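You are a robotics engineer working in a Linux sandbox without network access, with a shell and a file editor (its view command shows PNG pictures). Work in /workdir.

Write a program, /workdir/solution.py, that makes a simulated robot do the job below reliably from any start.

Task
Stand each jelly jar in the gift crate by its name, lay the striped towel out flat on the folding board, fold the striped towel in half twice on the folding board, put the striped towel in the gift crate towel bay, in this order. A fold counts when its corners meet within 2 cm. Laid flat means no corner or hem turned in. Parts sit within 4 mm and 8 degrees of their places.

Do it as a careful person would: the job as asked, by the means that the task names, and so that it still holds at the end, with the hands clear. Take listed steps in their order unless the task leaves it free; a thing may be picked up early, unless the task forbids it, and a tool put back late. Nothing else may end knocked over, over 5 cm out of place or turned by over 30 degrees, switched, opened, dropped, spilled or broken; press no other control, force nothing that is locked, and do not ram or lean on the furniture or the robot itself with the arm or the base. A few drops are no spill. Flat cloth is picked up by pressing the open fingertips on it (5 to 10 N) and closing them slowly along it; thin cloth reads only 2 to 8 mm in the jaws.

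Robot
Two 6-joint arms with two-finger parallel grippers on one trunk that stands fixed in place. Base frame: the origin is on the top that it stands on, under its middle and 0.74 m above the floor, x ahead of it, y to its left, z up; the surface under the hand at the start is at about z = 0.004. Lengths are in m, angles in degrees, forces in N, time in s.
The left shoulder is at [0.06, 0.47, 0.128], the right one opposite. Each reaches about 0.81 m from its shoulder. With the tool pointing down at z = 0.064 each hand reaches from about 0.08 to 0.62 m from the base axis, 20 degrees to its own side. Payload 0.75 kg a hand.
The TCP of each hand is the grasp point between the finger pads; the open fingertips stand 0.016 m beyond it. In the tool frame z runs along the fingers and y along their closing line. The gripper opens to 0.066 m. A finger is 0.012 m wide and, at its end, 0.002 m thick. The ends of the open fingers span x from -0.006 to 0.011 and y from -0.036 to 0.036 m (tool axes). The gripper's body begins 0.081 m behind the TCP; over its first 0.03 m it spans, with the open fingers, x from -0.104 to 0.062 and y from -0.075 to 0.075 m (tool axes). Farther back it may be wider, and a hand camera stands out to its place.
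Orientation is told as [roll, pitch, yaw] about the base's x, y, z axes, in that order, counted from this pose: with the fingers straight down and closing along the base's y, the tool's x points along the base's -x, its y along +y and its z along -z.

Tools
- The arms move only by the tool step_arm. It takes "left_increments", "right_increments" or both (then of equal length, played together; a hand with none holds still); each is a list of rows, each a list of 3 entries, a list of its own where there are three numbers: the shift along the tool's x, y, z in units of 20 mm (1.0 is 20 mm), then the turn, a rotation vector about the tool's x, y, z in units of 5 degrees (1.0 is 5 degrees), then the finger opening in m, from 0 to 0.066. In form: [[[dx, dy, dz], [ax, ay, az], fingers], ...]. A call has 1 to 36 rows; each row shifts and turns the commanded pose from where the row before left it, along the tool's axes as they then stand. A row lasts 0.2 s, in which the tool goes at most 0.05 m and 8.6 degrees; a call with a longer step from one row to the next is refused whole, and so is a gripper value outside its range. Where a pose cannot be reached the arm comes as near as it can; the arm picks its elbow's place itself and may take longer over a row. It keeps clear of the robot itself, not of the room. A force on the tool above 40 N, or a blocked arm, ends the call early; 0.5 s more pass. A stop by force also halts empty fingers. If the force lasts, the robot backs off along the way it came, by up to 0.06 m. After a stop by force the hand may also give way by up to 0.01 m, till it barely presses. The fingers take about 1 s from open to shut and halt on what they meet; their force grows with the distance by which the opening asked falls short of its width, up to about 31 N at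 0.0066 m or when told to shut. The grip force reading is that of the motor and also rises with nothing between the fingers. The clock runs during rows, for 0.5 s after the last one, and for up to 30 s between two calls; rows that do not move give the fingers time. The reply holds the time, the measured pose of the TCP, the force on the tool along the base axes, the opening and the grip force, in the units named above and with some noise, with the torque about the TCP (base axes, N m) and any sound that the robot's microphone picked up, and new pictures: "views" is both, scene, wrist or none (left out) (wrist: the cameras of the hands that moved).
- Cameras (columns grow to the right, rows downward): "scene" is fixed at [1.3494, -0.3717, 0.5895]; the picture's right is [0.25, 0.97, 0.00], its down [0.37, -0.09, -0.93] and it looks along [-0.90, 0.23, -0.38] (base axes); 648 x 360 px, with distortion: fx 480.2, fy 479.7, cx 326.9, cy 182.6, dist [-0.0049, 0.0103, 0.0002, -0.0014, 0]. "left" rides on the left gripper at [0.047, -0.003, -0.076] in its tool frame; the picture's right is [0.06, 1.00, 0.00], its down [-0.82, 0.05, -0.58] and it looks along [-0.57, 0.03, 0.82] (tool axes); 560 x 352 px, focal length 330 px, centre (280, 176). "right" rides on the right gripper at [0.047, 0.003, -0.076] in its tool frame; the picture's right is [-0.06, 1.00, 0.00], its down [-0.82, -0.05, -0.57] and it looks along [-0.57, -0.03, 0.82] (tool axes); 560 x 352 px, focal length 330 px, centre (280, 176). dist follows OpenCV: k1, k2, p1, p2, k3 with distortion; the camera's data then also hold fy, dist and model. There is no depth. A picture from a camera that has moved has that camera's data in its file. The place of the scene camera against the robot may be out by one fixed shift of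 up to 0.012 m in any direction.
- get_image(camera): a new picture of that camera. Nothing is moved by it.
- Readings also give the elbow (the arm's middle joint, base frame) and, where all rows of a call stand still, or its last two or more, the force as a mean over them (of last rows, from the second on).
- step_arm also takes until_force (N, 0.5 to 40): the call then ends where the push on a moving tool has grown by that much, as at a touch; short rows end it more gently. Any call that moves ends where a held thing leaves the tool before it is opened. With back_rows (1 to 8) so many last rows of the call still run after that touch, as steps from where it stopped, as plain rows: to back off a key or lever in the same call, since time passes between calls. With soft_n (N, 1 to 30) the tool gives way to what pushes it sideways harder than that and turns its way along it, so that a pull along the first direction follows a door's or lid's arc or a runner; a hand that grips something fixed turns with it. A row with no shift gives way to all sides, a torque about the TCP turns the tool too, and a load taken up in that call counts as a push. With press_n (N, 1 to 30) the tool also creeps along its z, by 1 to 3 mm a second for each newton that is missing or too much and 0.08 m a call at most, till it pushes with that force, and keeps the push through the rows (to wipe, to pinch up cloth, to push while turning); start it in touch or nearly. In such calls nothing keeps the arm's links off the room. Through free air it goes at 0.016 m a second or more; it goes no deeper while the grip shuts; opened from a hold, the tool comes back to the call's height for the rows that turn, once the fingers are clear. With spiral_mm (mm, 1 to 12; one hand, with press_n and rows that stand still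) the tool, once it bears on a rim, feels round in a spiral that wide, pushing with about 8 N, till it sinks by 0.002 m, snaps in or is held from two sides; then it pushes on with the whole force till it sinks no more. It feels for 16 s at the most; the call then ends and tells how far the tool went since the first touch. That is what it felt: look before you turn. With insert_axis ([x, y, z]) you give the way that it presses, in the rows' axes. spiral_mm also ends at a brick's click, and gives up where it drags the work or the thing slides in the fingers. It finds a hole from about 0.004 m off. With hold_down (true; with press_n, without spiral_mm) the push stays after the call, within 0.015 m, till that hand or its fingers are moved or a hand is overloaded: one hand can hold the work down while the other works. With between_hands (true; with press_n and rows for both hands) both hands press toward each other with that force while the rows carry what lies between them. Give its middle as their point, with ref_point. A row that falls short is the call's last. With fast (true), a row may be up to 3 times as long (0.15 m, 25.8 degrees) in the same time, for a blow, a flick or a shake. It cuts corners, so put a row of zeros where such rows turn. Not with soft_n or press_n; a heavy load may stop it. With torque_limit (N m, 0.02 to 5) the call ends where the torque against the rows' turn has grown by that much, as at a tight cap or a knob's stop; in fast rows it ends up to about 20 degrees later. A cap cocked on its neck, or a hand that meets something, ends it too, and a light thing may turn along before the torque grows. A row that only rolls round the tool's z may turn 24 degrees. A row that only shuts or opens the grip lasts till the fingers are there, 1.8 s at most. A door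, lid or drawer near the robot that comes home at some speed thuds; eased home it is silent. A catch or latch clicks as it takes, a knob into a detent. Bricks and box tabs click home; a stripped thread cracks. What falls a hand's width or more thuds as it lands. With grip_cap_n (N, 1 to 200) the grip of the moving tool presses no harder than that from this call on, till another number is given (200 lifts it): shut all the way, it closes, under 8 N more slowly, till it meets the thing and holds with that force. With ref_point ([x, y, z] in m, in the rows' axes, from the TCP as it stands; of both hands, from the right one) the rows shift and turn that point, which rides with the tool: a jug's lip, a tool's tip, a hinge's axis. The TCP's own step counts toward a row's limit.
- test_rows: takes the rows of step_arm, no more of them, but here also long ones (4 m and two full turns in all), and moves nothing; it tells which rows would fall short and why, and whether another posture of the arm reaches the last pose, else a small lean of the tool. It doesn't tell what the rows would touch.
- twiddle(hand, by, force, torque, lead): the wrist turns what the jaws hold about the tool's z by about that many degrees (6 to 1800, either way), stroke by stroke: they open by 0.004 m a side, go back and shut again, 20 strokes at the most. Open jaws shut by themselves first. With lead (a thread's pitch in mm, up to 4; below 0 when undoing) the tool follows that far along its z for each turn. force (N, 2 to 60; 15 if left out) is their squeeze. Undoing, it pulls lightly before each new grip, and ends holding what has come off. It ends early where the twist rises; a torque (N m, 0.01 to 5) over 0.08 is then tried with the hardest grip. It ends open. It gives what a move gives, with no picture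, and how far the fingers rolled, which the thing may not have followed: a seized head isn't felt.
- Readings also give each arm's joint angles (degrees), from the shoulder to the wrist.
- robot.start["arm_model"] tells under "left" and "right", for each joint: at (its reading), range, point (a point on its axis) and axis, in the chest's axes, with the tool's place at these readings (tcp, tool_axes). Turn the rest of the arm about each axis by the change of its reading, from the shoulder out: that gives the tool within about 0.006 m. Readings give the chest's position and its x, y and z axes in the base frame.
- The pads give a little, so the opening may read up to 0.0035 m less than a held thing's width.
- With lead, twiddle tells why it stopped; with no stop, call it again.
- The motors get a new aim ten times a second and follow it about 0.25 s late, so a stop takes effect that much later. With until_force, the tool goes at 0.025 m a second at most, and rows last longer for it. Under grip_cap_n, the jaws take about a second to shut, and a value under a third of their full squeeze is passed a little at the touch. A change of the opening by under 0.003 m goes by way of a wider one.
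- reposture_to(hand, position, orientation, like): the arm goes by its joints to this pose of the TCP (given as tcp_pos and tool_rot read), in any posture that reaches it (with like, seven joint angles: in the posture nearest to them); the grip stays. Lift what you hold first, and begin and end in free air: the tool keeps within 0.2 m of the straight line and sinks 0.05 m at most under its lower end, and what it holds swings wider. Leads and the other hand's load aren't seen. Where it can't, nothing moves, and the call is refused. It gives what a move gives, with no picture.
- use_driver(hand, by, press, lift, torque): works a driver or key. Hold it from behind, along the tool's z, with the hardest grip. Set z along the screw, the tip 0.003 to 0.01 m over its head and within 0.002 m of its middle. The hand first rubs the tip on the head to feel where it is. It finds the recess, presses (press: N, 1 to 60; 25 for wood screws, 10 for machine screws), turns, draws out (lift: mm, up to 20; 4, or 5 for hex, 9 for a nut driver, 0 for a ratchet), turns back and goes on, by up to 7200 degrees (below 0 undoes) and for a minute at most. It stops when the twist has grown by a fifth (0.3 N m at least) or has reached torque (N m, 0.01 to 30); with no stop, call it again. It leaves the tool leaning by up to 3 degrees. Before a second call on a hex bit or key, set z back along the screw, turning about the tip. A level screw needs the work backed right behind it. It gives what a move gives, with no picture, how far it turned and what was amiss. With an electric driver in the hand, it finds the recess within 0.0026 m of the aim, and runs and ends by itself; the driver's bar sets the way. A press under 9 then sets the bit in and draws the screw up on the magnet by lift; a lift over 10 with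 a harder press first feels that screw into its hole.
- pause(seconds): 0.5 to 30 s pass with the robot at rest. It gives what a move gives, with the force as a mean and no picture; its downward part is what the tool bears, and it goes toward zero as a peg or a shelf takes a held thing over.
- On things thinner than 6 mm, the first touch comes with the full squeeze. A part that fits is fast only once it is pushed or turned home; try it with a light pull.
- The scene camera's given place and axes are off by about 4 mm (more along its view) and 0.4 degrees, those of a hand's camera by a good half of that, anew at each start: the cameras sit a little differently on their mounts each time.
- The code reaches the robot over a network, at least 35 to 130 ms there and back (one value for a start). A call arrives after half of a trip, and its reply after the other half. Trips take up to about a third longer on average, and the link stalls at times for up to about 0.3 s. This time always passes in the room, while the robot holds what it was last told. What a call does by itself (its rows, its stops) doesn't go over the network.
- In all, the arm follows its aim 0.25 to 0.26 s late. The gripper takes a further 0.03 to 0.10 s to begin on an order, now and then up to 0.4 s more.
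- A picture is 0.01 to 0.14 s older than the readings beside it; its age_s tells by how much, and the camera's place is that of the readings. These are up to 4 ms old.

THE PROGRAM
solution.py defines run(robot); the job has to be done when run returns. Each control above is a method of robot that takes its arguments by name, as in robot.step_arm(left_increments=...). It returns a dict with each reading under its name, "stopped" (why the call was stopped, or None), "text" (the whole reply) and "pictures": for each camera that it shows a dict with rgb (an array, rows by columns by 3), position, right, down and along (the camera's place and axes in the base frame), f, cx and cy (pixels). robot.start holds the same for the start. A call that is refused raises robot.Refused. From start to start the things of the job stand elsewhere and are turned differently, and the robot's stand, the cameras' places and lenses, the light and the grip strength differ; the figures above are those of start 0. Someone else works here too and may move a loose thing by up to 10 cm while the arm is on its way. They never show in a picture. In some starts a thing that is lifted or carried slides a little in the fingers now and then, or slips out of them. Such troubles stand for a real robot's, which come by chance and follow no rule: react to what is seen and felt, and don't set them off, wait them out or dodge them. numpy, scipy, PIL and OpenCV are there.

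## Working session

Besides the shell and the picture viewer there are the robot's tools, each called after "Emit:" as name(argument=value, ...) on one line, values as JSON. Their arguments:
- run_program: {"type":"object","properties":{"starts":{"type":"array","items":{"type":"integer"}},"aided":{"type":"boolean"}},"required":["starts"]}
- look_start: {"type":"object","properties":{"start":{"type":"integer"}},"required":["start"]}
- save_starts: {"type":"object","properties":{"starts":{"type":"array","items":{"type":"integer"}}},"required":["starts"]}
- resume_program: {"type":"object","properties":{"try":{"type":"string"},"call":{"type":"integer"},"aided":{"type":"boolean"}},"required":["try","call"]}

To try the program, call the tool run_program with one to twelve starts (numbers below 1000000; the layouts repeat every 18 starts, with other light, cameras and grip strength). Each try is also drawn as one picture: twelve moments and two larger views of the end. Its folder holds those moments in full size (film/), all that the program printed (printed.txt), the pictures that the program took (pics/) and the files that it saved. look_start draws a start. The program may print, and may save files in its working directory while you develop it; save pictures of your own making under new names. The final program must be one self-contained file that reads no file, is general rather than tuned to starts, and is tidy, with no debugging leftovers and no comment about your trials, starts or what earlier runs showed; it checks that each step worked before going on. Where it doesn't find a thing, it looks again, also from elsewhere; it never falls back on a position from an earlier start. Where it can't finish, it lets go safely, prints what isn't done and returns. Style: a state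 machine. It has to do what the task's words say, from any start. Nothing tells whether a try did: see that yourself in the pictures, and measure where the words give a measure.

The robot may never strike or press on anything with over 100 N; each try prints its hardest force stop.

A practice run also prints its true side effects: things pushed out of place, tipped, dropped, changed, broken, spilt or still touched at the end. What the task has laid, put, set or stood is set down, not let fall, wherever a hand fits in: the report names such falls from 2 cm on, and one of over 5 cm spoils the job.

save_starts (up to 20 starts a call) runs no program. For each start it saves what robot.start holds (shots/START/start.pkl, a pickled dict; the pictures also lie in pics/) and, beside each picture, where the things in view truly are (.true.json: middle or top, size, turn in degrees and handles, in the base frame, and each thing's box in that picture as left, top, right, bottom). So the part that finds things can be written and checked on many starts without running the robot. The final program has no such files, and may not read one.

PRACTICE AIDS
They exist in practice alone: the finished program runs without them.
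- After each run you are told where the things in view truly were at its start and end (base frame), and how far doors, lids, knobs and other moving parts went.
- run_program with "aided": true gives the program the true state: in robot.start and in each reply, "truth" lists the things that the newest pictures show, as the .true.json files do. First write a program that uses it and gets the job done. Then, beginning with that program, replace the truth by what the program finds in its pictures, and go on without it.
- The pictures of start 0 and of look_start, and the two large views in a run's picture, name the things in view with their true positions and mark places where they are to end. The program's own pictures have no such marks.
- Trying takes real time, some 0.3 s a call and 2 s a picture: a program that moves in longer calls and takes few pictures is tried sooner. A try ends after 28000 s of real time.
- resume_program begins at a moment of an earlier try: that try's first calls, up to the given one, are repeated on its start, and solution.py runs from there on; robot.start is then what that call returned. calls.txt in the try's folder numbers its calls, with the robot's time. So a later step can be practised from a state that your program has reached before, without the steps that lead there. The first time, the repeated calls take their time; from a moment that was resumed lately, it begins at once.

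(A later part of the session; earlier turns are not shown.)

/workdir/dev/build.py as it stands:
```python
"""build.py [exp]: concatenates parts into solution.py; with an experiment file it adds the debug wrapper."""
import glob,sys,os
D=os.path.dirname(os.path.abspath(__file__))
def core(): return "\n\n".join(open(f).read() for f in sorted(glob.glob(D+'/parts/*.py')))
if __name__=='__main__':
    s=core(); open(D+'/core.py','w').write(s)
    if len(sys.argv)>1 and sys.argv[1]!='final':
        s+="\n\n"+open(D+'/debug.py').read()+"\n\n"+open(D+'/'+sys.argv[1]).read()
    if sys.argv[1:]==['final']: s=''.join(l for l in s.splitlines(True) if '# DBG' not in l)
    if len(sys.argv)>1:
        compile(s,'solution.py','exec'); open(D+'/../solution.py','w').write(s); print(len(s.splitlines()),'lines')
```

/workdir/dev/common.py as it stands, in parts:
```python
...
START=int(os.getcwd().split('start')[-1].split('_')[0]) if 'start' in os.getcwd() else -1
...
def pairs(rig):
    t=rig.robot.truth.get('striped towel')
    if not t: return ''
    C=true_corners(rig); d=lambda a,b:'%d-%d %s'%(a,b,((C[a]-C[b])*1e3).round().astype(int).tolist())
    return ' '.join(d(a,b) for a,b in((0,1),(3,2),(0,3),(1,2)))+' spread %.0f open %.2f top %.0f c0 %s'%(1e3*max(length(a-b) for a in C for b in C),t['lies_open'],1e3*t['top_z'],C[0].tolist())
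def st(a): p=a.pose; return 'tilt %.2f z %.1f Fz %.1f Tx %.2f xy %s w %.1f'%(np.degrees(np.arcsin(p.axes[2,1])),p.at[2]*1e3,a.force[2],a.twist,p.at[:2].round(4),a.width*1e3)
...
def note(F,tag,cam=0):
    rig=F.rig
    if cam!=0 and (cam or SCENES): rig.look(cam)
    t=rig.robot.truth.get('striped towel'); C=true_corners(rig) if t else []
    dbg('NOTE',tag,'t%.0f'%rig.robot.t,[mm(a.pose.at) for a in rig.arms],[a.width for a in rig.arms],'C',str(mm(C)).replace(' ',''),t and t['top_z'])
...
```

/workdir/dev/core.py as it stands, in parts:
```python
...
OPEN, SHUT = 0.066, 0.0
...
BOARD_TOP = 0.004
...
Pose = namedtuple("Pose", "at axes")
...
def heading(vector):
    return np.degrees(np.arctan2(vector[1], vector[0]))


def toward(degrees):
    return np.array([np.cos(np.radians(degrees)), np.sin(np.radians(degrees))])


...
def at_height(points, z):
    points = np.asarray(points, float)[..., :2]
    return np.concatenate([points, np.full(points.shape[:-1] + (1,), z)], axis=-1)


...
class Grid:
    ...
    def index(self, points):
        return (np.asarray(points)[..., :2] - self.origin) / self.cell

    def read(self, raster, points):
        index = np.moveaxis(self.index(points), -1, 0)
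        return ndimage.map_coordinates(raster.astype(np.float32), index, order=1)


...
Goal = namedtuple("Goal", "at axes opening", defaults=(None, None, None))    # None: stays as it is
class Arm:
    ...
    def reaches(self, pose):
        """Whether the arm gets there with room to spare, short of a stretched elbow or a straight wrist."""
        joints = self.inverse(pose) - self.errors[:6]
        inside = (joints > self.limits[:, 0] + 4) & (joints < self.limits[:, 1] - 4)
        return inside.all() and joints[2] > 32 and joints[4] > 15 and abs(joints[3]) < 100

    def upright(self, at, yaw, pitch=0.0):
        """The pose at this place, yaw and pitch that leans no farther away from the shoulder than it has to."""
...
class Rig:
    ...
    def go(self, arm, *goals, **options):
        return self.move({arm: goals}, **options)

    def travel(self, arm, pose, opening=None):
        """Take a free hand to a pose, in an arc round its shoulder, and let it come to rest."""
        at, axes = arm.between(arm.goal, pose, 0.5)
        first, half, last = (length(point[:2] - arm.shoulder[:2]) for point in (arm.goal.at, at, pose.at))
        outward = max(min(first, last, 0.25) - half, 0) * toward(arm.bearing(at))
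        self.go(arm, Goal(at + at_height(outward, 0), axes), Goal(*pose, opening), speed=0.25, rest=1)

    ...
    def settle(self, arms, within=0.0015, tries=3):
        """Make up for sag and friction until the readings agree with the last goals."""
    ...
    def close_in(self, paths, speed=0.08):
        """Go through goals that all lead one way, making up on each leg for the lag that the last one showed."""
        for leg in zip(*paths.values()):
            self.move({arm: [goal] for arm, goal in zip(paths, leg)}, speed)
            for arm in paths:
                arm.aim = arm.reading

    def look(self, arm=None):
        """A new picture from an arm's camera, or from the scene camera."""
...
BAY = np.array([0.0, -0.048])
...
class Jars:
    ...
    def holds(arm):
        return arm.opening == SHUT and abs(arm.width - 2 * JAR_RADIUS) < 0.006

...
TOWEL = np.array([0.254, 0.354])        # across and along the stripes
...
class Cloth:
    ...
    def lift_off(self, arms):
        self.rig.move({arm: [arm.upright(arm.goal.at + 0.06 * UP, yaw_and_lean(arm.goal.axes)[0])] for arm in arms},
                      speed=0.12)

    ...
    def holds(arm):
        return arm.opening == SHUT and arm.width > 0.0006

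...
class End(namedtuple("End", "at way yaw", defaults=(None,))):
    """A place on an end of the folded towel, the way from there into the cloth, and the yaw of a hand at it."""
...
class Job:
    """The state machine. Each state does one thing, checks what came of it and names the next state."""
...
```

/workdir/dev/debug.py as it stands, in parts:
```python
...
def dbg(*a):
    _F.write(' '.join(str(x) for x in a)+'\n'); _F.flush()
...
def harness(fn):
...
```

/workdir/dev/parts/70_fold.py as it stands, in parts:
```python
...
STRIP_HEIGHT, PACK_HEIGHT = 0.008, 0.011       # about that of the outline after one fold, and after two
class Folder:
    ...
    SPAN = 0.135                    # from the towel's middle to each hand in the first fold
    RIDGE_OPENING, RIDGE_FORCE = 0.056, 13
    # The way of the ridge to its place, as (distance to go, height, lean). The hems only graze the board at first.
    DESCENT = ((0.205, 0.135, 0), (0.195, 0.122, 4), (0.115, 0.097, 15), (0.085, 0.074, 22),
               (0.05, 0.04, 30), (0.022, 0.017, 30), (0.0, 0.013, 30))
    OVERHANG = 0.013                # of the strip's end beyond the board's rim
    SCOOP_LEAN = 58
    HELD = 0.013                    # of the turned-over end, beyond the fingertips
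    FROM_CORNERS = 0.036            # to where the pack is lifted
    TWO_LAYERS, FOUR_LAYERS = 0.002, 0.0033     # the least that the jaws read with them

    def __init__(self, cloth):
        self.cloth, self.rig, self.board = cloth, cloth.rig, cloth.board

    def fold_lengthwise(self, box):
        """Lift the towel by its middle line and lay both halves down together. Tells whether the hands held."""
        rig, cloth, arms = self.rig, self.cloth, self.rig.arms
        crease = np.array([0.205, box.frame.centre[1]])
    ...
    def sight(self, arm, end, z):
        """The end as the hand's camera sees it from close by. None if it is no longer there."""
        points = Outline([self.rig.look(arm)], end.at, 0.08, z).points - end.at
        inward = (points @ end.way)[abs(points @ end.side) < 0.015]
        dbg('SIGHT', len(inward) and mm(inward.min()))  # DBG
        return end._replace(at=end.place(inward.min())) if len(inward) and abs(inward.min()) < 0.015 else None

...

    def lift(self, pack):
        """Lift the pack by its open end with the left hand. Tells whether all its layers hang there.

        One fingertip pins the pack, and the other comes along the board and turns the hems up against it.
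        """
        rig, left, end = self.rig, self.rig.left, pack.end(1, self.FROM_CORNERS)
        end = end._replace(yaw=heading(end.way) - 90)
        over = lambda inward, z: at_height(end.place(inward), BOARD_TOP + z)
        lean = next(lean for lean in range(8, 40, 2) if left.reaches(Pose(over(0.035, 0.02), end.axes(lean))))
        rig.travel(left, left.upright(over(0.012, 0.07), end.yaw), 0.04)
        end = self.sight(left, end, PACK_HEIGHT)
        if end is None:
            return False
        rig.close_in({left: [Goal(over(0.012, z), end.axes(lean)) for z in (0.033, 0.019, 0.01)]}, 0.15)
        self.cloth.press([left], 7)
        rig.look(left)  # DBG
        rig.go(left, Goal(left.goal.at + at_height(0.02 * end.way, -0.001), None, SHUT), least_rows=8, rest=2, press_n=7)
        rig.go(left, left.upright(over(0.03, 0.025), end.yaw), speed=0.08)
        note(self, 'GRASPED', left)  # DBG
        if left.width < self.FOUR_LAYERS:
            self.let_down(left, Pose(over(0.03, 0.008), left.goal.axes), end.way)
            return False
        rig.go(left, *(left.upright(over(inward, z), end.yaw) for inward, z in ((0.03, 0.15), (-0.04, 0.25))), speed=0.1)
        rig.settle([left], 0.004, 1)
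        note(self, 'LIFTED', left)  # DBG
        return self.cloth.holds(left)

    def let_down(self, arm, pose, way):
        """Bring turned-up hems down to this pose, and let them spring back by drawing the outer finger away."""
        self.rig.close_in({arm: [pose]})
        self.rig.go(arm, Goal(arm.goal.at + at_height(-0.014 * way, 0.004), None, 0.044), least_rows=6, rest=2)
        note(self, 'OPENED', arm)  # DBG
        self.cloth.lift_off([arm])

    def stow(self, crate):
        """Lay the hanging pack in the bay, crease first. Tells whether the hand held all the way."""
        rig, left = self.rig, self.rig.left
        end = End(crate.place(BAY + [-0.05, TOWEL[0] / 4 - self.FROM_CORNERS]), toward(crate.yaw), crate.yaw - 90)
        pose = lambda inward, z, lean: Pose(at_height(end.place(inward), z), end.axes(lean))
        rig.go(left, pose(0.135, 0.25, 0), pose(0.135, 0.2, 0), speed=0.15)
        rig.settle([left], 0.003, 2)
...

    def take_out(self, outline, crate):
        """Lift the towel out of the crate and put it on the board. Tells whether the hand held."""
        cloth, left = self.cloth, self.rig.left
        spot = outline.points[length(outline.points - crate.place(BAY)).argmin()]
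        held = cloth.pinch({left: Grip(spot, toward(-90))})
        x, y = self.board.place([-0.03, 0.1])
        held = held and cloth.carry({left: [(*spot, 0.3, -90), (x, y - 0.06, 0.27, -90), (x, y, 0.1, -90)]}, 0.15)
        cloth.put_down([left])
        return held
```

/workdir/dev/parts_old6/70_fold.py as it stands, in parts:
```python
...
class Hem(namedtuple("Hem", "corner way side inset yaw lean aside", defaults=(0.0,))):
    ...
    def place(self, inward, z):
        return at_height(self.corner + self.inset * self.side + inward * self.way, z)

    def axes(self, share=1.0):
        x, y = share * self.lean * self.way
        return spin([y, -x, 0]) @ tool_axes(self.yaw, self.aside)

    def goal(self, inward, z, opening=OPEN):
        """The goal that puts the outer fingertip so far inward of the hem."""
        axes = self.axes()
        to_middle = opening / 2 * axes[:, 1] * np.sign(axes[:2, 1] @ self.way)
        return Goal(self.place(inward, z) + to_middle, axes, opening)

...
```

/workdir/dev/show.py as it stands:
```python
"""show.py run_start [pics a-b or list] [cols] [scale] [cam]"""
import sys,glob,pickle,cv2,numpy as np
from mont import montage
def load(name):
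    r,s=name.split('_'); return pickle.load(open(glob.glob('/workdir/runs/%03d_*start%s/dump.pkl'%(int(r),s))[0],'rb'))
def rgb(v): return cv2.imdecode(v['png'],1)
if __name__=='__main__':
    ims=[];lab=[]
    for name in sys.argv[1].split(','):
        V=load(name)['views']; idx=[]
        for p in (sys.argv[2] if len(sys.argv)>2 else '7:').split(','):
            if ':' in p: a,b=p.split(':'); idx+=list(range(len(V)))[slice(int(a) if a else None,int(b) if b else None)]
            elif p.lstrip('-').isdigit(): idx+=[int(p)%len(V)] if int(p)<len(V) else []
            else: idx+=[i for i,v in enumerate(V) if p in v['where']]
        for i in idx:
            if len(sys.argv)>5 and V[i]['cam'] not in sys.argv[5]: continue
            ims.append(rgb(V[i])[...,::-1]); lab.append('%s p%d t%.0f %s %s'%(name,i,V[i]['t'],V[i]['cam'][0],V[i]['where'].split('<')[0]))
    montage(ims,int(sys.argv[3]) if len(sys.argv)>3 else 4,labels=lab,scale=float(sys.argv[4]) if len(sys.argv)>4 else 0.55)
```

Emit:
resume_program(try="063_start11", call=275, aided=true)

```text
start 11: the program ran to its end; ended at 441 s after 42 calls; force stops 0; side effects: none; picture: runs/068_start11/film.png
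truly, at the start (base frame, m): cherry jelly jar middle [0.015, 0.235, 0.032], turned 152.0 degrees; peach jelly jar middle [0.153, 0.11, 0.032], turned -51.0 degrees; grape jelly jar middle [0.081, 0.314, 0.032], turned 58.0 degrees; mint jelly jar middle [0.139, 0.228, 0.032], turned 98.0 degrees; striped towel middle [0.398, -0.468, 0.018], its own corners [[0.317, -0.56, 0.001], [0.326, -0.5, 0.001], [0.388, -0.358, 0.004], [0.419, -0.487, 0.025]], 28% lying open; folding board top [0.31, -0.145, 0.004], turned 90.0 degrees; gift crate towel bay top [0.345, 0.192, 0.006], turned 90.0 degrees; gift crate middle [0.345, 0.24, 0.021], turned 90.0 degrees
truly, at the end (base frame, m): cherry jelly jar middle [0.254, 0.353, 0.038], turned -146.0 degrees; peach jelly jar middle [0.315, 0.355, 0.038], turned -14.0 degrees; grape jelly jar middle [0.377, 0.355, 0.038], turned 111.0 degrees; mint jelly jar middle [0.439, 0.353, 0.038], turned 130.0 degrees; striped towel middle [0.351, 0.184, 0.011], its own corners [[0.442, 0.112, 0.01], [0.446, 0.122, 0.008], [0.413, 0.118, 0.01], [0.412, 0.126, 0.013]], 27% lying open; folding board top [0.31, -0.145, 0.004], turned 90.0 degrees; gift crate towel bay top [0.345, 0.192, 0.006], turned 90.0 degrees; gift crate middle [0.345, 0.24, 0.021], turned 90.0 degrees
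crease(s,0.05,0.014,8,20,True)
spun t399 [199,-196,7] [193,-188,7] [199,-190,8] [193,-177,10] | top 22 open 0.26 spread 20 w []
 pressed tilt 8.94 z 7.8 Fz 6.3 Tx 0.24 xy [ 0.2435 -0.0272] w 50.7
 shut tilt 21.01 z 6.5 Fz 9.7 Tx 0.10 xy [ 0.2489 -0.0577] w 4.8
shut t416 [191,-208,8] [186,-199,7] [190,-200,9] [185,-186,10] | top 49 open 0.24 spread 23 w [4.8]
lifted t421 [163,15,86] [177,13,85] [167,-7,119] [176,-41,130] | top 277 open 0.08 spread 72 w [4.4]
over t427 [479,123,21] [485,139,19] [495,127,53] [521,136,60] | top 211 open 0.07 spread 59 w [4.4]
mid t430 [438,111,10] [443,121,8] [411,120,11] [410,128,13] | top 140 open 0.17 spread 34 w [4.4]
in t432 [441,112,10] [445,122,8] [413,119,10] [412,127,13] | top 57 open 0.25 spread 34 w [4.4]
end t440 [442,112,10] [446,122,8] [413,118,10] [412,126,13] | top 38 open 0.27 spread 35 w []
   bay [[100, -75], [104, -65], [71, -69], [70, -61]]
real 202 20:40:41
```

```bash
cd /workdir/dev; python show.py 68_11 '1:16' 4 0.8
```

```text
(no output)
```

View /workdir/tmp/m.png

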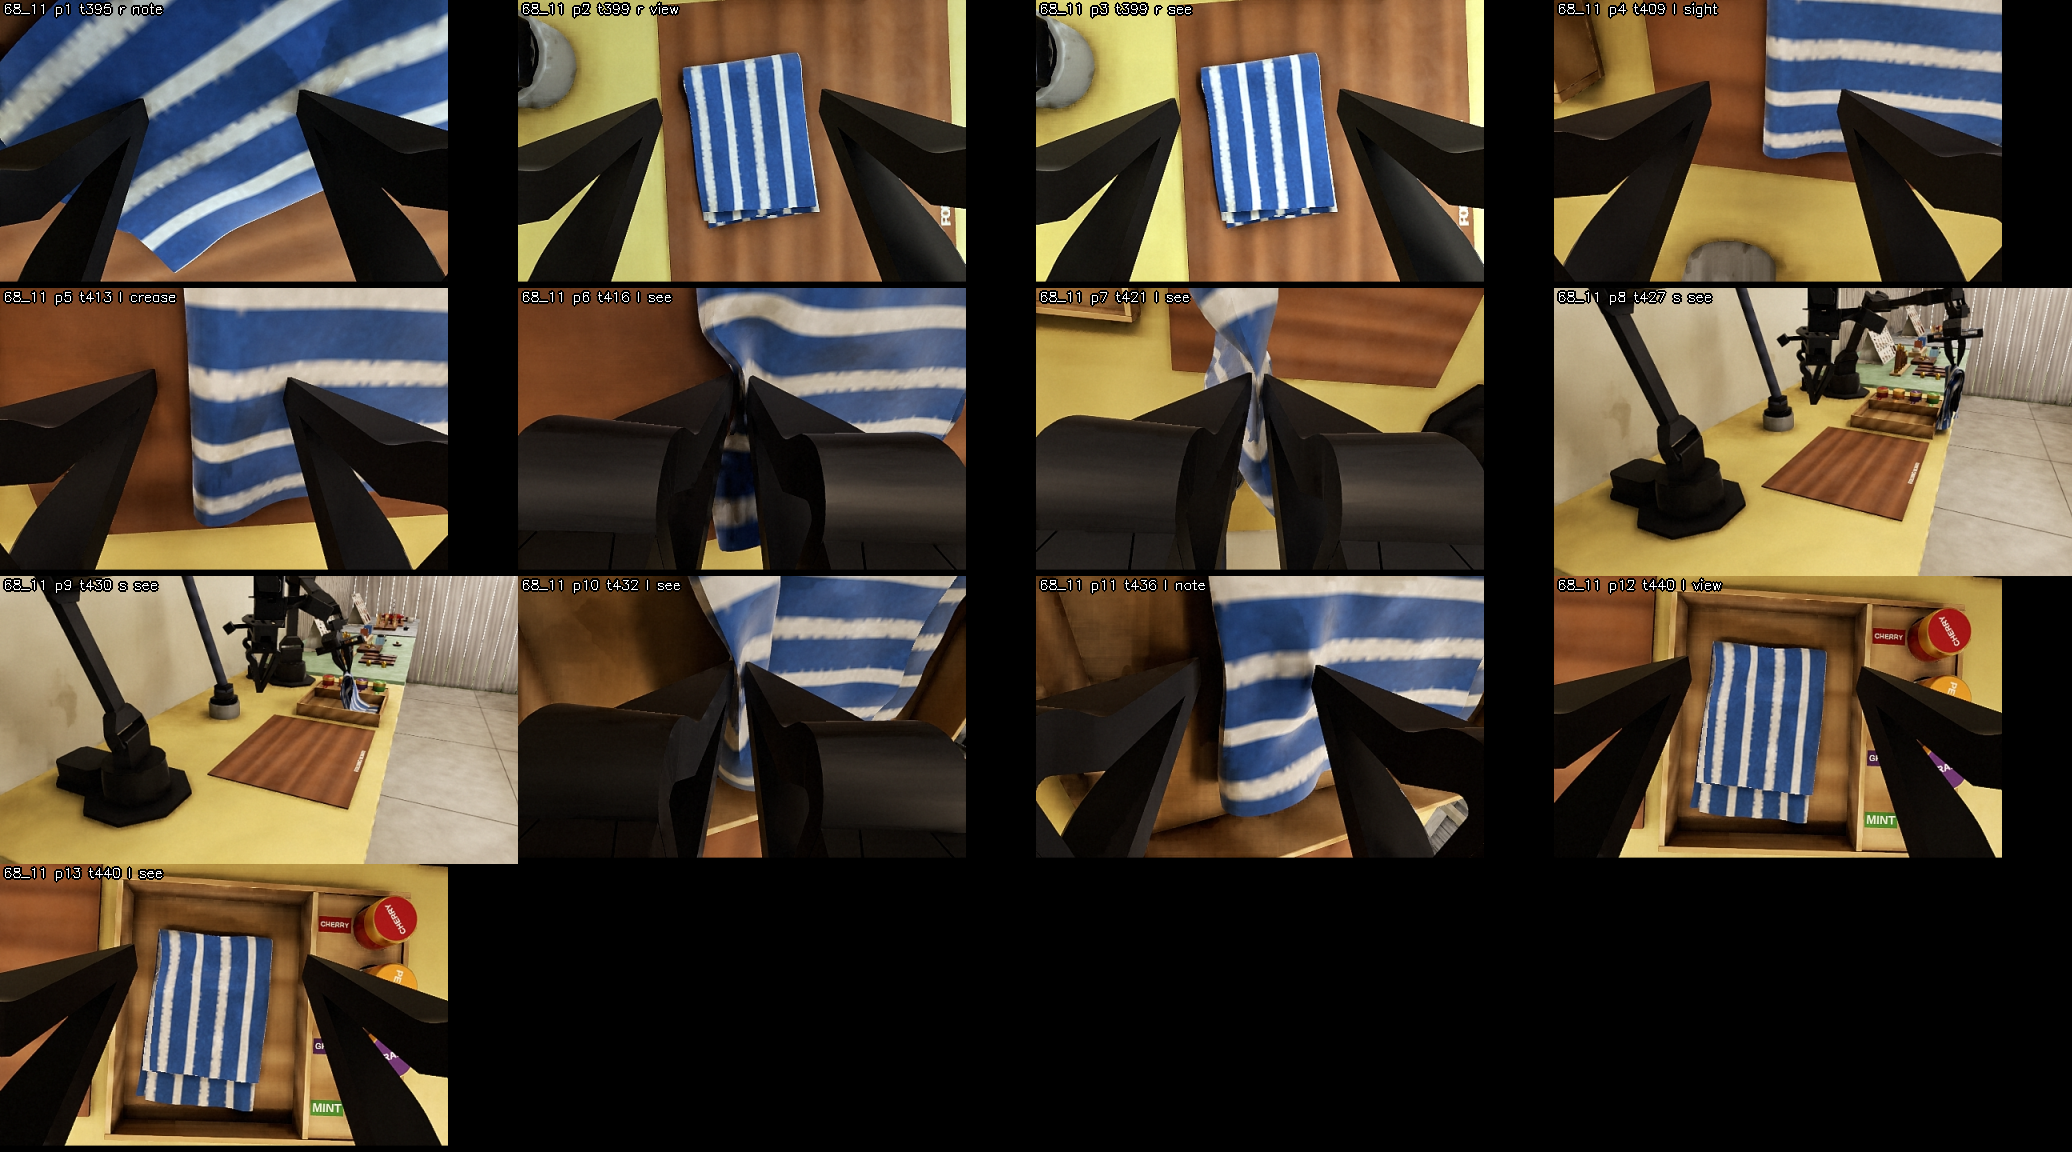

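```bash
cd /workdir/dev; python - <<'EOF'
s=open('parts/70_fold.py').read()
a=s.index("    def lift("); b=s.index("    def take_out(")
s=s[:a]+'''    def lift(self, pack):
        """Lift the pack by its open end with the left hand. Tells whether all its layers hang there.

        One fingertip pins the pack, and the other comes along the board and turns the hems up against it.
        The hand leans more as it shuts, which keeps that fingertip down.
        """
        rig, left, end = self.rig, self.rig.left, pack.end(1, self.FROM_CORNERS)
        end = end._replace(yaw=heading(end.way) - 90)
        over = lambda inward, z: at_height(end.place(inward), BOARD_TOP + z)
        lean = next(lean for lean in range(8, 40, 2) if left.reaches(Pose(over(0.015, 0.02), end.axes(lean))))
        rig.travel(left, left.upright(over(0.011, 0.07), end.yaw), 0.038)
        end = self.sight(left, end, PACK_HEIGHT)
        if end is None:
            return False
        rig.close_in({left: [Goal(over(0.011, z), end.axes(lean)) for z in (0.033, 0.019, 0.01)]}, 0.15)
        rig.go(left, Goal(), least_rows=5, press_n=7)
        dbg('NOTE pressed', st(left)); rig.look(left)  # DBG
        rig.go(left, *(Goal(left.goal.at + at_height((0.038 - opening) / 2 * end.way, 0), end.axes(max(lean, leaning)), opening)
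                       for opening, leaning in ((0.026, 12), (0.014, 20), (SHUT, 22))), least_rows=3, rest=2, press_n=7)
        rig.go(left, Goal(over(0.033, 0.025)), speed=0.08)
        note(self, 'GRASPED', left)  # DBG
        if left.width < self.FOUR_LAYERS:
            rig.close_in({left: [Goal(over(0.03, 0.012))]})
            self.let_go(left, end.way)
            return False
        rig.go(left, Goal(over(0.05, 0.08)), *(left.upright(over(inward, z), end.yaw) for inward, z in ((0.06, 0.16), (-0.04, 0.25))),
               speed=0.1)
        rig.settle([left], 0.004, 1)
        note(self, 'LIFTED', left)  # DBG
        return self.cloth.holds(left)

    def let_go(self, arm, way):
        """Let turned-up hems spring back, by drawing the outer finger away from under them."""
        self.rig.go(arm, Goal(arm.goal.at + at_height(-0.014 * way, 0.006), None, 0.044), least_rows=6, rest=2)
        note(self, 'OPENED', arm)  # DBG
        self.cloth.lift_off([arm])

    def stow(self, crate):
        """Lay the hanging pack in the bay, crease first. Tells whether the hand held all the way."""
        rig, left = self.rig, self.rig.left
        end = End(crate.place(BAY + [-0.045, TOWEL[0] / 4 - self.FROM_CORNERS]), toward(crate.yaw), crate.yaw - 90)
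        pose = lambda inward, z, lean: Pose(at_height(end.place(inward), z), end.axes(lean))
        rig.go(left, pose(0.13, 0.25, 0), pose(0.13, 0.2, 0), speed=0.15)
        rig.settle([left], 0.003, 2)
        rig.go(left, pose(0.115, 0.165, 5), pose(0.06, 0.12, 15), speed=0.08)
        note(self, 'MID', left)  # DBG
        rig.close_in({left: [pose(0.015, 0.07, 24), pose(0, self.LAST_HEIGHT, 24)]})
        note(self, 'IN', left)  # DBG
        held = self.cloth.holds(left)
        self.let_go(left, end.way)
        return held

'''+s[b:]
s=s.replace("    FROM_CORNERS = 0.036            # to where the pack is lifted\n","    FROM_CORNERS = 0.05             # to where the pack is lifted\n    LAST_HEIGHT = 0.03\n")
open('parts/70_fold.py','w').write(s)
EOF
cat > e11.py <<'EOF'
exec(open('/workdir/dev/common.py').read())
SCENES=False
LIMIT=620
def stop(job,state):
    t=job.rig.robot.t
    if state=='jars' and not hasattr(job,'k'): job.k=START
    if state=='fold_lengthwise':
        k=job.k=job.k+1; F=job.folder
        F.FROM_CORNERS=(0.046,0.06)[k%2]; F.LAST_HEIGHT=(0.02,0.04)[k//2%2]
        dbg('NOTE VARIANT',F.FROM_CORNERS,F.LAST_HEIGHT)
    if state!=getattr(job,'last',None): print('%s@%d'%(state,t),end=' '); job.last=state
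    return state in('spread','take_out') and t>LIMIT or t>LIMIT+130
Job.stop=stop
_check=Job.check
def check(job):
    r=_check(job); print('[%s %s]'%(r,pairs(job.rig).split('spread')[-1][:3]),end=' ')
    return 'take_out' if r=='done' and job.rig.robot.t<LIMIT-110 else r
Job.check=check
run=harness(run)
EOF
python build.py e11.py
```

```text
1921 lines
```

Emit:
run_program(starts=[0,2,3,4,6,7,8,9,10,12,13,14], aided=true)

```text
start 0: the program ran to its end; ended at 686 s after 460 calls; force stops 0; side effects: none; picture: runs/069_start0/film.png
truly, at the start (base frame, m): cherry jelly jar middle [0.158, 0.366, 0.032], turned 126.0 degrees; peach jelly jar middle [0.076, 0.221, 0.032], turned 45.0 degrees; grape jelly jar middle [0.002, 0.319, 0.032], turned 115.0 degrees; mint jelly jar middle [0.161, 0.205, 0.032], turned 68.0 degrees; striped towel middle [0.313, -0.366, 0.02], its own corners [[0.209, -0.391, 0.017], [0.257, -0.363, 0.001], [0.318, -0.275, 0.009], [0.277, -0.421, 0.001]], 23% lying open; folding board top [0.31, -0.095, 0.004], turned 90.0 degrees; gift crate towel bay top [0.345, 0.242, 0.006], turned 90.0 degrees; gift crate middle [0.345, 0.29, 0.021], turned 90.0 degrees
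truly, at the end (base frame, m): cherry jelly jar middle [0.25, 0.402, 0.038], turned 151.0 degrees; peach jelly jar middle [0.312, 0.406, 0.038], turned 50.0 degrees; grape jelly jar middle [0.373, 0.403, 0.038], turned -165.0 degrees; mint jelly jar middle [0.435, 0.403, 0.038], turned 97.0 degrees; striped towel middle [0.209, -0.117, 0.006], its own corners [[0.329, -0.298, 0.009], [0.111, -0.253, 0.008], [0.139, 0.061, 0.014], [0.308, 0.032, 0.005]], 82% lying open; folding board top [0.31, -0.095, 0.004], turned 90.0 degrees; gift crate towel bay top [0.344, 0.242, 0.006], turned 90.0 degrees; gift crate middle [0.343, 0.29, 0.021], turned 90.0 degrees
survey@0 jars@22 spread@196

start 2: the program ran to its end; ended at 709 s after 425 calls; force stops 0; side effects: none; picture: runs/069_start2/film.png
truly, at the start (base frame, m): cherry jelly jar middle [0.16, 0.224, 0.032], turned 153.0 degrees; peach jelly jar middle [0.153, 0.114, 0.032], turned -76.0 degrees; grape jelly jar middle [0.217, 0.399, 0.032], turned -114.0 degrees; mint jelly jar middle [0.085, 0.084, 0.032], turned 101.0 degrees; striped towel middle [0.349, -0.545, 0.017], its own corners [[0.235, -0.59, 0.01], [0.293, -0.526, 0.001], [0.381, -0.439, 0.001], [0.393, -0.586, 0.041]], 30% lying open; folding board top [0.31, -0.195, 0.004], turned 90.0 degrees; gift crate towel bay top [0.345, 0.142, 0.006], turned 90.0 degrees; gift crate middle [0.345, 0.19, 0.021], turned 90.0 degrees
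truly, at the end (base frame, m): cherry jelly jar middle [0.254, 0.306, 0.038], turned -178.0 degrees; peach jelly jar middle [0.314, 0.303, 0.038], turned -36.0 degrees; grape jelly jar middle [0.377, 0.304, 0.038], turned -129.0 degrees; mint jelly jar middle [0.44, 0.303, 0.038], turned 147.0 degrees; striped towel middle [0.195, -0.19, 0.014], its own corners [[0.226, -0.316, 0.005], [0.115, -0.357, 0.001], [0.111, -0.027, 0.024], [0.14, -0.03, 0.007]], 48% lying open; folding board top [0.31, -0.195, 0.004], turned 90.0 degrees; gift crate towel bay top [0.345, 0.142, 0.006], turned 90.0 degrees; gift crate middle [0.345, 0.19, 0.021], turned 90.0 degrees
survey@0 jars@23 spread@153 fold_lengthwise@295 check_strip@343 fold_across@352 check_strip@364 fold_across@368 stow@397 check@439 [take_out  20] take_out@442 spread@472

start 3: the program ran to its end; ended at 661 s after 435 calls; force stops 0; side effects: none; picture: runs/069_start3/film.png
truly, at the start (base frame, m): cherry jelly jar middle [0.149, 0.227, 0.032], turned 176.0 degrees; peach jelly jar middle [0.031, 0.119, 0.032], turned 179.0 degrees; grape jelly jar middle [0.039, 0.273, 0.032], turned 152.0 degrees; mint jelly jar middle [0.108, 0.044, 0.032], turned -102.0 degrees; striped towel middle [0.331, -0.417, 0.018], its own corners [[0.224, -0.436, 0.021], [0.273, -0.385, 0.001], [0.388, -0.351, 0.001], [0.367, -0.468, 0.042]], 26% lying open; folding board top [0.31, -0.145, 0.004], turned 90.0 degrees; gift crate towel bay top [0.345, 0.192, 0.006], turned 90.0 degrees; gift crate middle [0.345, 0.24, 0.021], turned 90.0 degrees
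truly, at the end (base frame, m): cherry jelly jar middle [0.251, 0.352, 0.038], turned -156.0 degrees; peach jelly jar middle [0.316, 0.353, 0.038], turned -147.0 degrees; grape jelly jar middle [0.376, 0.353, 0.038], turned -146.0 degrees; mint jelly jar middle [0.44, 0.353, 0.038], turned -49.0 degrees; striped towel middle [0.23, -0.183, 0.025], its own corners [[0.236, -0.294, 0.005], [0.163, -0.115, 0.005], [0.24, -0.248, 0.006], [0.191, -0.193, 0.008]], 20% lying open; folding board top [0.31, -0.145, 0.004], turned 90.0 degrees; gift crate towel bay top [0.345, 0.192, 0.006], turned 90.0 degrees; gift crate middle [0.345, 0.24, 0.021], turned 90.0 degrees
survey@0 jars@22 spread@143 fold_lengthwise@436 check_strip@474 fold_across@483 check_strip@495 fold_across@500 stow@528 check@565 [take_out  21] take_out@569 spread@599

start 4: the program ran to its end; ended at 651 s after 430 calls; force stops 0; side effects: none; picture: runs/069_start4/film.png
truly, at the start (base frame, m): cherry jelly jar middle [0.167, 0.317, 0.032], turned 14.0 degrees; peach jelly jar middle [0.077, 0.075, 0.032], turned 22.0 degrees; grape jelly jar middle [0.284, 0.449, 0.032], turned -174.0 degrees; mint jelly jar middle [0.152, 0.177, 0.032], turned -70.0 degrees; striped towel middle [0.357, -0.492, 0.019], its own corners [[0.241, -0.507, 0.004], [0.3, -0.461, 0.001], [0.442, -0.417, 0.001], [0.325, -0.533, 0.007]], 24% lying open; folding board top [0.31, -0.145, 0.004], turned 90.0 degrees; gift crate towel bay top [0.345, 0.192, 0.006], turned 90.0 degrees; gift crate middle [0.345, 0.24, 0.021], turned 90.0 degrees
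truly, at the end (base frame, m): cherry jelly jar middle [0.252, 0.352, 0.038], turned 27.0 degrees; peach jelly jar middle [0.316, 0.353, 0.038], turned 97.0 degrees; grape jelly jar middle [0.378, 0.354, 0.038], turned 151.0 degrees; mint jelly jar middle [0.44, 0.353, 0.038], turned -40.0 degrees; striped towel middle [0.247, -0.13, 0.007], its own corners [[0.315, 0.039, 0.007], [0.313, 0.043, 0.007], [0.299, -0.31, 0.011], [0.282, -0.313, 0.006]], 51% lying open; folding board top [0.31, -0.145, 0.004], turned 90.0 degrees; gift crate towel bay top [0.345, 0.192, 0.006], turned 90.0 degrees; gift crate middle [0.345, 0.24, 0.021], turned 90.0 degrees
survey@0 jars@23 spread@199 fold_lengthwise@596 check_strip@634 spread@643

start 6: the program ran to its end; ended at 569 s after 384 calls; force stops 0; side effects: none; picture: runs/069_start6/film.png
truly, at the start (base frame, m): cherry jelly jar middle [0.002, 0.207, 0.032], turned 1.0 degrees; peach jelly jar middle [0.006, -0.094, 0.032], turned -90.0 degrees; grape jelly jar middle [0.071, 0.326, 0.032], turned -125.0 degrees; mint jelly jar middle [-0.002, 0.106, 0.032], turned 110.0 degrees; striped towel middle [0.358, -0.448, 0.02], its own corners [[0.266, -0.511, 0.003], [0.271, -0.437, 0.011], [0.416, -0.343, 0.005], [0.338, -0.448, 0.035]], 22% lying open; folding board top [0.26, -0.195, 0.004], turned 90.0 degrees; gift crate towel bay top [0.295, 0.142, 0.006], turned 90.0 degrees; gift crate middle [0.295, 0.19, 0.021], turned 90.0 degrees
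truly, at the end (base frame, m): cherry jelly jar middle [0.203, 0.302, 0.038], turned 64.0 degrees; peach jelly jar middle [0.266, 0.304, 0.038], turned 59.0 degrees; grape jelly jar middle [0.327, 0.304, 0.038], turned -57.0 degrees; mint jelly jar middle [0.389, 0.304, 0.038], turned 1.0 degrees; striped towel middle [0.295, 0.146, 0.015], its own corners [[0.2, 0.153, 0.024], [0.222, 0.196, 0.007], [0.208, 0.182, 0.013], [0.21, 0.184, 0.021]], 25% lying open; folding board top [0.26, -0.195, 0.004], turned 90.0 degrees; gift crate towel bay top [0.295, 0.142, 0.006], turned 90.0 degrees; gift crate middle [0.295, 0.19, 0.021], turned 90.0 degrees
survey@0 jars@23 spread@181 fold_lengthwise@351 check_strip@397 fold_across@406 check_strip@418 fold_across@422 stow@452 check@555 [done  51]

start 7: the program ran to its end; ended at 667 s after 420 calls; force stops 2, the hardest at 40 N; side effects: none; picture: runs/069_start7/film.png
truly, at the start (base frame, m): cherry jelly jar middle [0.06, 0.251, 0.032], turned 95.0 degrees; peach jelly jar middle [0.053, 0.175, 0.032], turned -159.0 degrees; grape jelly jar middle [0.224, 0.447, 0.032], turned 153.0 degrees; mint jelly jar middle [0.103, 0.047, 0.032], turned 24.0 degrees; striped towel middle [0.4, -0.412, 0.02], its own corners [[0.287, -0.41, 0.011], [0.337, -0.403, 0.001], [0.423, -0.338, 0.009], [0.361, -0.43, 0.012]], 22% lying open; folding board top [0.31, -0.145, 0.004], turned 90.0 degrees; gift crate towel bay top [0.345, 0.192, 0.006], turned 90.0 degrees; gift crate middle [0.345, 0.24, 0.021], turned 90.0 degrees
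truly, at the end (base frame, m): cherry jelly jar middle [0.252, 0.354, 0.038], turned 146.0 degrees; peach jelly jar middle [0.315, 0.355, 0.038], turned -106.0 degrees; grape jelly jar middle [0.378, 0.355, 0.038], turned 123.0 degrees; mint jelly jar middle [0.438, 0.355, 0.038], turned 18.0 degrees; striped towel middle [0.231, -0.188, 0.022], its own corners [[0.246, -0.144, 0.005], [0.283, -0.076, 0.012], [0.149, -0.22, 0.005], [0.201, -0.182, 0.005]], 24% lying open; folding board top [0.31, -0.145, 0.004], turned 90.0 degrees; gift crate towel bay top [0.345, 0.192, 0.006], turned 90.0 degrees; gift crate middle [0.345, 0.24, 0.021], turned 90.0 degrees
survey@0 jars@22 spread@143 fold_lengthwise@412 check_strip@451 fold_across@460 check_strip@472 fold_across@477 stow@505 check@543 [take_out  13] take_out@547 spread@606

start 8: the program ran to its end; ended at 637 s after 399 calls; force stops 0; side effects: none; picture: runs/069_start8/film.png
truly, at the start (base frame, m): cherry jelly jar middle [0.014, 0.234, 0.032], turned -66.0 degrees; peach jelly jar middle [0.077, 0.089, 0.032], turned -103.0 degrees; grape jelly jar middle [0.157, 0.259, 0.032], turned 92.0 degrees; mint jelly jar middle [-0.001, 0.126, 0.032], turned -129.0 degrees; striped towel middle [0.361, -0.423, 0.02], its own corners [[0.265, -0.479, 0.013], [0.282, -0.412, 0.006], [0.388, -0.308, 0.005], [0.32, -0.461, 0.047]], 22% lying open; folding board top [0.31, -0.145, 0.004], turned 90.0 degrees; gift crate towel bay top [0.345, 0.192, 0.006], turned 90.0 degrees; gift crate middle [0.345, 0.24, 0.021], turned 90.0 degrees
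truly, at the end (base frame, m): cherry jelly jar middle [0.253, 0.353, 0.038], turned -4.0 degrees; peach jelly jar middle [0.316, 0.353, 0.038], turned -56.0 degrees; grape jelly jar middle [0.378, 0.353, 0.038], turned 119.0 degrees; mint jelly jar middle [0.439, 0.354, 0.038], turned -108.0 degrees; striped towel middle [0.357, 0.198, 0.011], its own corners [[0.265, 0.242, 0.019], [0.274, 0.252, 0.015], [0.266, 0.239, 0.007], [0.268, 0.24, 0.016]], 27% lying open; folding board top [0.31, -0.145, 0.004], turned 90.0 degrees; gift crate towel bay top [0.345, 0.192, 0.006], turned 90.0 degrees; gift crate middle [0.345, 0.24, 0.021], turned 90.0 degrees
survey@0 jars@23 spread@143 fold_lengthwise@485 check_strip@526 fold_across@535 check_strip@547 fold_across@552 stow@582 check@623 [done  17]

start 9: the program ran to its end; ended at 665 s after 398 calls; force stops 0; side effects: none; picture: runs/069_start9/film.png
truly, at the start (base frame, m): cherry jelly jar middle [0.047, 0.101, 0.032], turned -165.0 degrees; peach jelly jar middle [0.095, -0.012, 0.032], turned 97.0 degrees; grape jelly jar middle [0.023, 0.236, 0.032], turned -84.0 degrees; mint jelly jar middle [0.135, 0.153, 0.032], turned -49.0 degrees; striped towel middle [0.383, -0.441, 0.019], its own corners [[0.288, -0.491, 0.005], [0.297, -0.42, 0.009], [0.428, -0.351, 0.001], [0.362, -0.478, 0.027]], 23% lying open; folding board top [0.31, -0.145, 0.004], turned 90.0 degrees; gift crate towel bay top [0.345, 0.192, 0.006], turned 90.0 degrees; gift crate middle [0.345, 0.24, 0.021], turned 90.0 degrees
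truly, at the end (base frame, m): cherry jelly jar middle [0.253, 0.356, 0.038], turned -123.0 degrees; peach jelly jar middle [0.314, 0.353, 0.038], turned 123.0 degrees; grape jelly jar middle [0.376, 0.355, 0.038], turned -27.0 degrees; mint jelly jar middle [0.44, 0.355, 0.038], turned -12.0 degrees; striped towel middle [0.375, -0.124, 0.007], its own corners [[0.257, 0.049, 0.005], [0.474, 0.041, 0.008], [0.444, -0.3, 0.005], [0.264, -0.298, 0.005]], 82% lying open; folding board top [0.31, -0.145, 0.004], turned 90.0 degrees; gift crate middle [0.345, 0.24, 0.021], turned 90.0 degrees
survey@0 jars@24 spread@149

start 10: the program ran to its end; ended at 725 s after 482 calls; force stops 1, the hardest at 40 N; side effects: none; picture: runs/069_start10/film.png
truly, at the start (base frame, m): cherry jelly jar middle [-0.005, 0.184, 0.032], turned 110.0 degrees; peach jelly jar middle [0.067, 0.079, 0.032], turned -6.0 degrees; grape jelly jar middle [0.142, 0.261, 0.032], turned -78.0 degrees; mint jelly jar middle [0.136, 0.155, 0.032], turned -167.0 degrees; striped towel middle [0.373, -0.465, 0.02], its own corners [[0.278, -0.529, 0.017], [0.306, -0.462, 0.001], [0.388, -0.368, 0.001], [0.352, -0.523, 0.032]], 25% lying open; folding board top [0.31, -0.145, 0.004], turned 90.0 degrees; gift crate towel bay top [0.345, 0.192, 0.006], turned 90.0 degrees; gift crate middle [0.345, 0.24, 0.021], turned 90.0 degrees
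truly, at the end (base frame, m): cherry jelly jar middle [0.254, 0.353, 0.038], turned 173.0 degrees; peach jelly jar middle [0.316, 0.354, 0.038], turned -36.0 degrees; grape jelly jar middle [0.377, 0.355, 0.038], turned -49.0 degrees; mint jelly jar middle [0.44, 0.354, 0.038], turned -130.0 degrees; striped towel middle [0.246, -0.098, 0.013], its own corners [[0.311, 0.008, 0.011], [0.313, -0.008, 0.005], [0.276, -0.003, 0.013], [0.267, -0.14, 0.016]], 27% lying open; folding board top [0.31, -0.145, 0.004], turned 90.0 degrees; gift crate middle [0.345, 0.24, 0.021], turned 90.0 degrees
survey@0 jars@22 spread@135 fold_lengthwise@543 check_strip@588 fold_across@597 check_strip@608 fold_across@613 check_strip@633 fold_across@637 check_strip@657 fold_across@660 check_strip@681 fold_across@684 stow@714 spread@717

start 12: the program ran to its end; ended at 739 s after 474 calls; force stops 0; side effects: none; picture: runs/069_start12/film.png
truly, at the start (base frame, m): cherry jelly jar middle [-0.005, 0.258, 0.032], turned 72.0 degrees; peach jelly jar middle [0.08, 0.143, 0.032], turned -74.0 degrees; grape jelly jar middle [0.248, 0.533, 0.032], turned -174.0 degrees; mint jelly jar middle [0.142, 0.256, 0.032], turned 111.0 degrees; striped towel middle [0.352, -0.379, 0.019], its own corners [[0.297, -0.479, 0.011], [0.288, -0.414, 0.001], [0.342, -0.29, 0.001], [0.341, -0.42, 0.012]], 24% lying open; folding board top [0.31, -0.045, 0.004], turned 90.0 degrees; gift crate towel bay top [0.345, 0.292, 0.006], turned 90.0 degrees; gift crate middle [0.345, 0.34, 0.021], turned 90.0 degrees
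truly, at the end (base frame, m): cherry jelly jar middle [0.252, 0.452, 0.038], turned 138.0 degrees; peach jelly jar middle [0.315, 0.452, 0.038], turned -27.0 degrees; grape jelly jar middle [0.378, 0.454, 0.038], turned 127.0 degrees; mint jelly jar middle [0.439, 0.453, 0.038], turned 140.0 degrees; striped towel middle [0.218, -0.045, 0.006], its own corners [[0.347, 0.124, 0.005], [0.104, 0.119, 0.013], [0.097, -0.208, 0.001], [0.316, -0.212, 0.005]], 94% lying open; folding board top [0.31, -0.045, 0.004], turned 90.0 degrees; gift crate towel bay top [0.345, 0.292, 0.006], turned 90.0 degrees; gift crate middle [0.345, 0.34, 0.021], turned 90.0 degrees
survey@0 jars@22 spread@152

start 13: the program ran to its end; ended at 686 s after 517 calls; force stops 0; side effects: none; picture: runs/069_start13/film.png
truly, at the start (base frame, m): cherry jelly jar middle [0.115, 0.282, 0.032], turned -61.0 degrees; peach jelly jar middle [0.088, 0.086, 0.032], turned -48.0 degrees; grape jelly jar middle [0.006, 0.294, 0.032], turned -96.0 degrees; mint jelly jar middle [0.001, 0.177, 0.032], turned 33.0 degrees; striped towel middle [0.38, -0.492, 0.019], its own corners [[0.273, -0.545, 0.001], [0.286, -0.478, 0.009], [0.435, -0.397, 0.001], [0.359, -0.513, 0.022]], 25% lying open; folding board top [0.31, -0.145, 0.004], turned 90.0 degrees; gift crate towel bay top [0.345, 0.192, 0.006], turned 90.0 degrees; gift crate middle [0.345, 0.24, 0.021], turned 90.0 degrees
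truly, at the end (base frame, m): cherry jelly jar middle [0.253, 0.359, 0.038], turned -68.0 degrees; peach jelly jar middle [0.315, 0.359, 0.038], turned -82.0 degrees; grape jelly jar middle [0.377, 0.359, 0.038], turned 14.0 degrees; mint jelly jar middle [0.439, 0.357, 0.038], turned 93.0 degrees; striped towel middle [0.396, -0.159, 0.007], its own corners [[0.254, -0.007, 0.005], [0.497, 0.027, 0.003], [0.433, -0.308, 0.005], [0.314, -0.356, 0.005]], 82% lying open; folding board top [0.31, -0.145, 0.004], turned 90.0 degrees; gift crate middle [0.344, 0.244, 0.021], turned 90.0 degrees
survey@0 jars@22 spread@331

start 14: the program ran to its end; ended at 711 s after 432 calls; force stops 0; side effects: none; picture: runs/069_start14/film.png
truly, at the start (base frame, m): cherry jelly jar middle [0.108, 0.275, 0.032], turned -164.0 degrees; peach jelly jar middle [0.047, 0.091, 0.032], turned -88.0 degrees; grape jelly jar middle [0.035, 0.329, 0.032], turned -169.0 degrees; mint jelly jar middle [0.166, 0.151, 0.032], turned 122.0 degrees; striped towel middle [0.387, -0.465, 0.02], its own corners [[0.275, -0.493, 0.028], [0.326, -0.466, 0.001], [0.459, -0.406, 0.001], [0.387, -0.522, 0.019]], 27% lying open; folding board top [0.31, -0.145, 0.004], turned 90.0 degrees; gift crate towel bay top [0.345, 0.192, 0.006], turned 90.0 degrees; gift crate middle [0.345, 0.24, 0.021], turned 90.0 degrees
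truly, at the end (base frame, m): cherry jelly jar middle [0.253, 0.355, 0.038], turned -128.0 degrees; peach jelly jar middle [0.316, 0.353, 0.038], turned -146.0 degrees; grape jelly jar middle [0.377, 0.353, 0.038], turned -90.0 degrees; mint jelly jar middle [0.439, 0.356, 0.038], turned 149.0 degrees; striped towel middle [0.391, -0.132, 0.011], its own corners [[0.367, -0.245, 0.006], [0.405, -0.327, 0.018], [0.255, -0.031, 0.012], [0.388, 0.043, 0.005]], 52% lying open; folding board top [0.31, -0.145, 0.004], turned 90.0 degrees; gift crate towel bay top [0.345, 0.192, 0.006], turned 90.0 degrees; gift crate middle [0.345, 0.24, 0.021], turned 90.0 degrees
survey@0 jars@23 spread@142 fold_lengthwise@273 check_strip@317 fold_across@326 check_strip@339 fold_across@344 stow@374 check@415 [done  95] take_out@423 spread@469
```

```bash
ls /workdir/runs | tail -13
```

```text
068_start11
069_start0
069_start10
069_start12
069_start13
069_start14
069_start2
069_start3
069_start4
069_start6
069_start7
069_start8
069_start9
```

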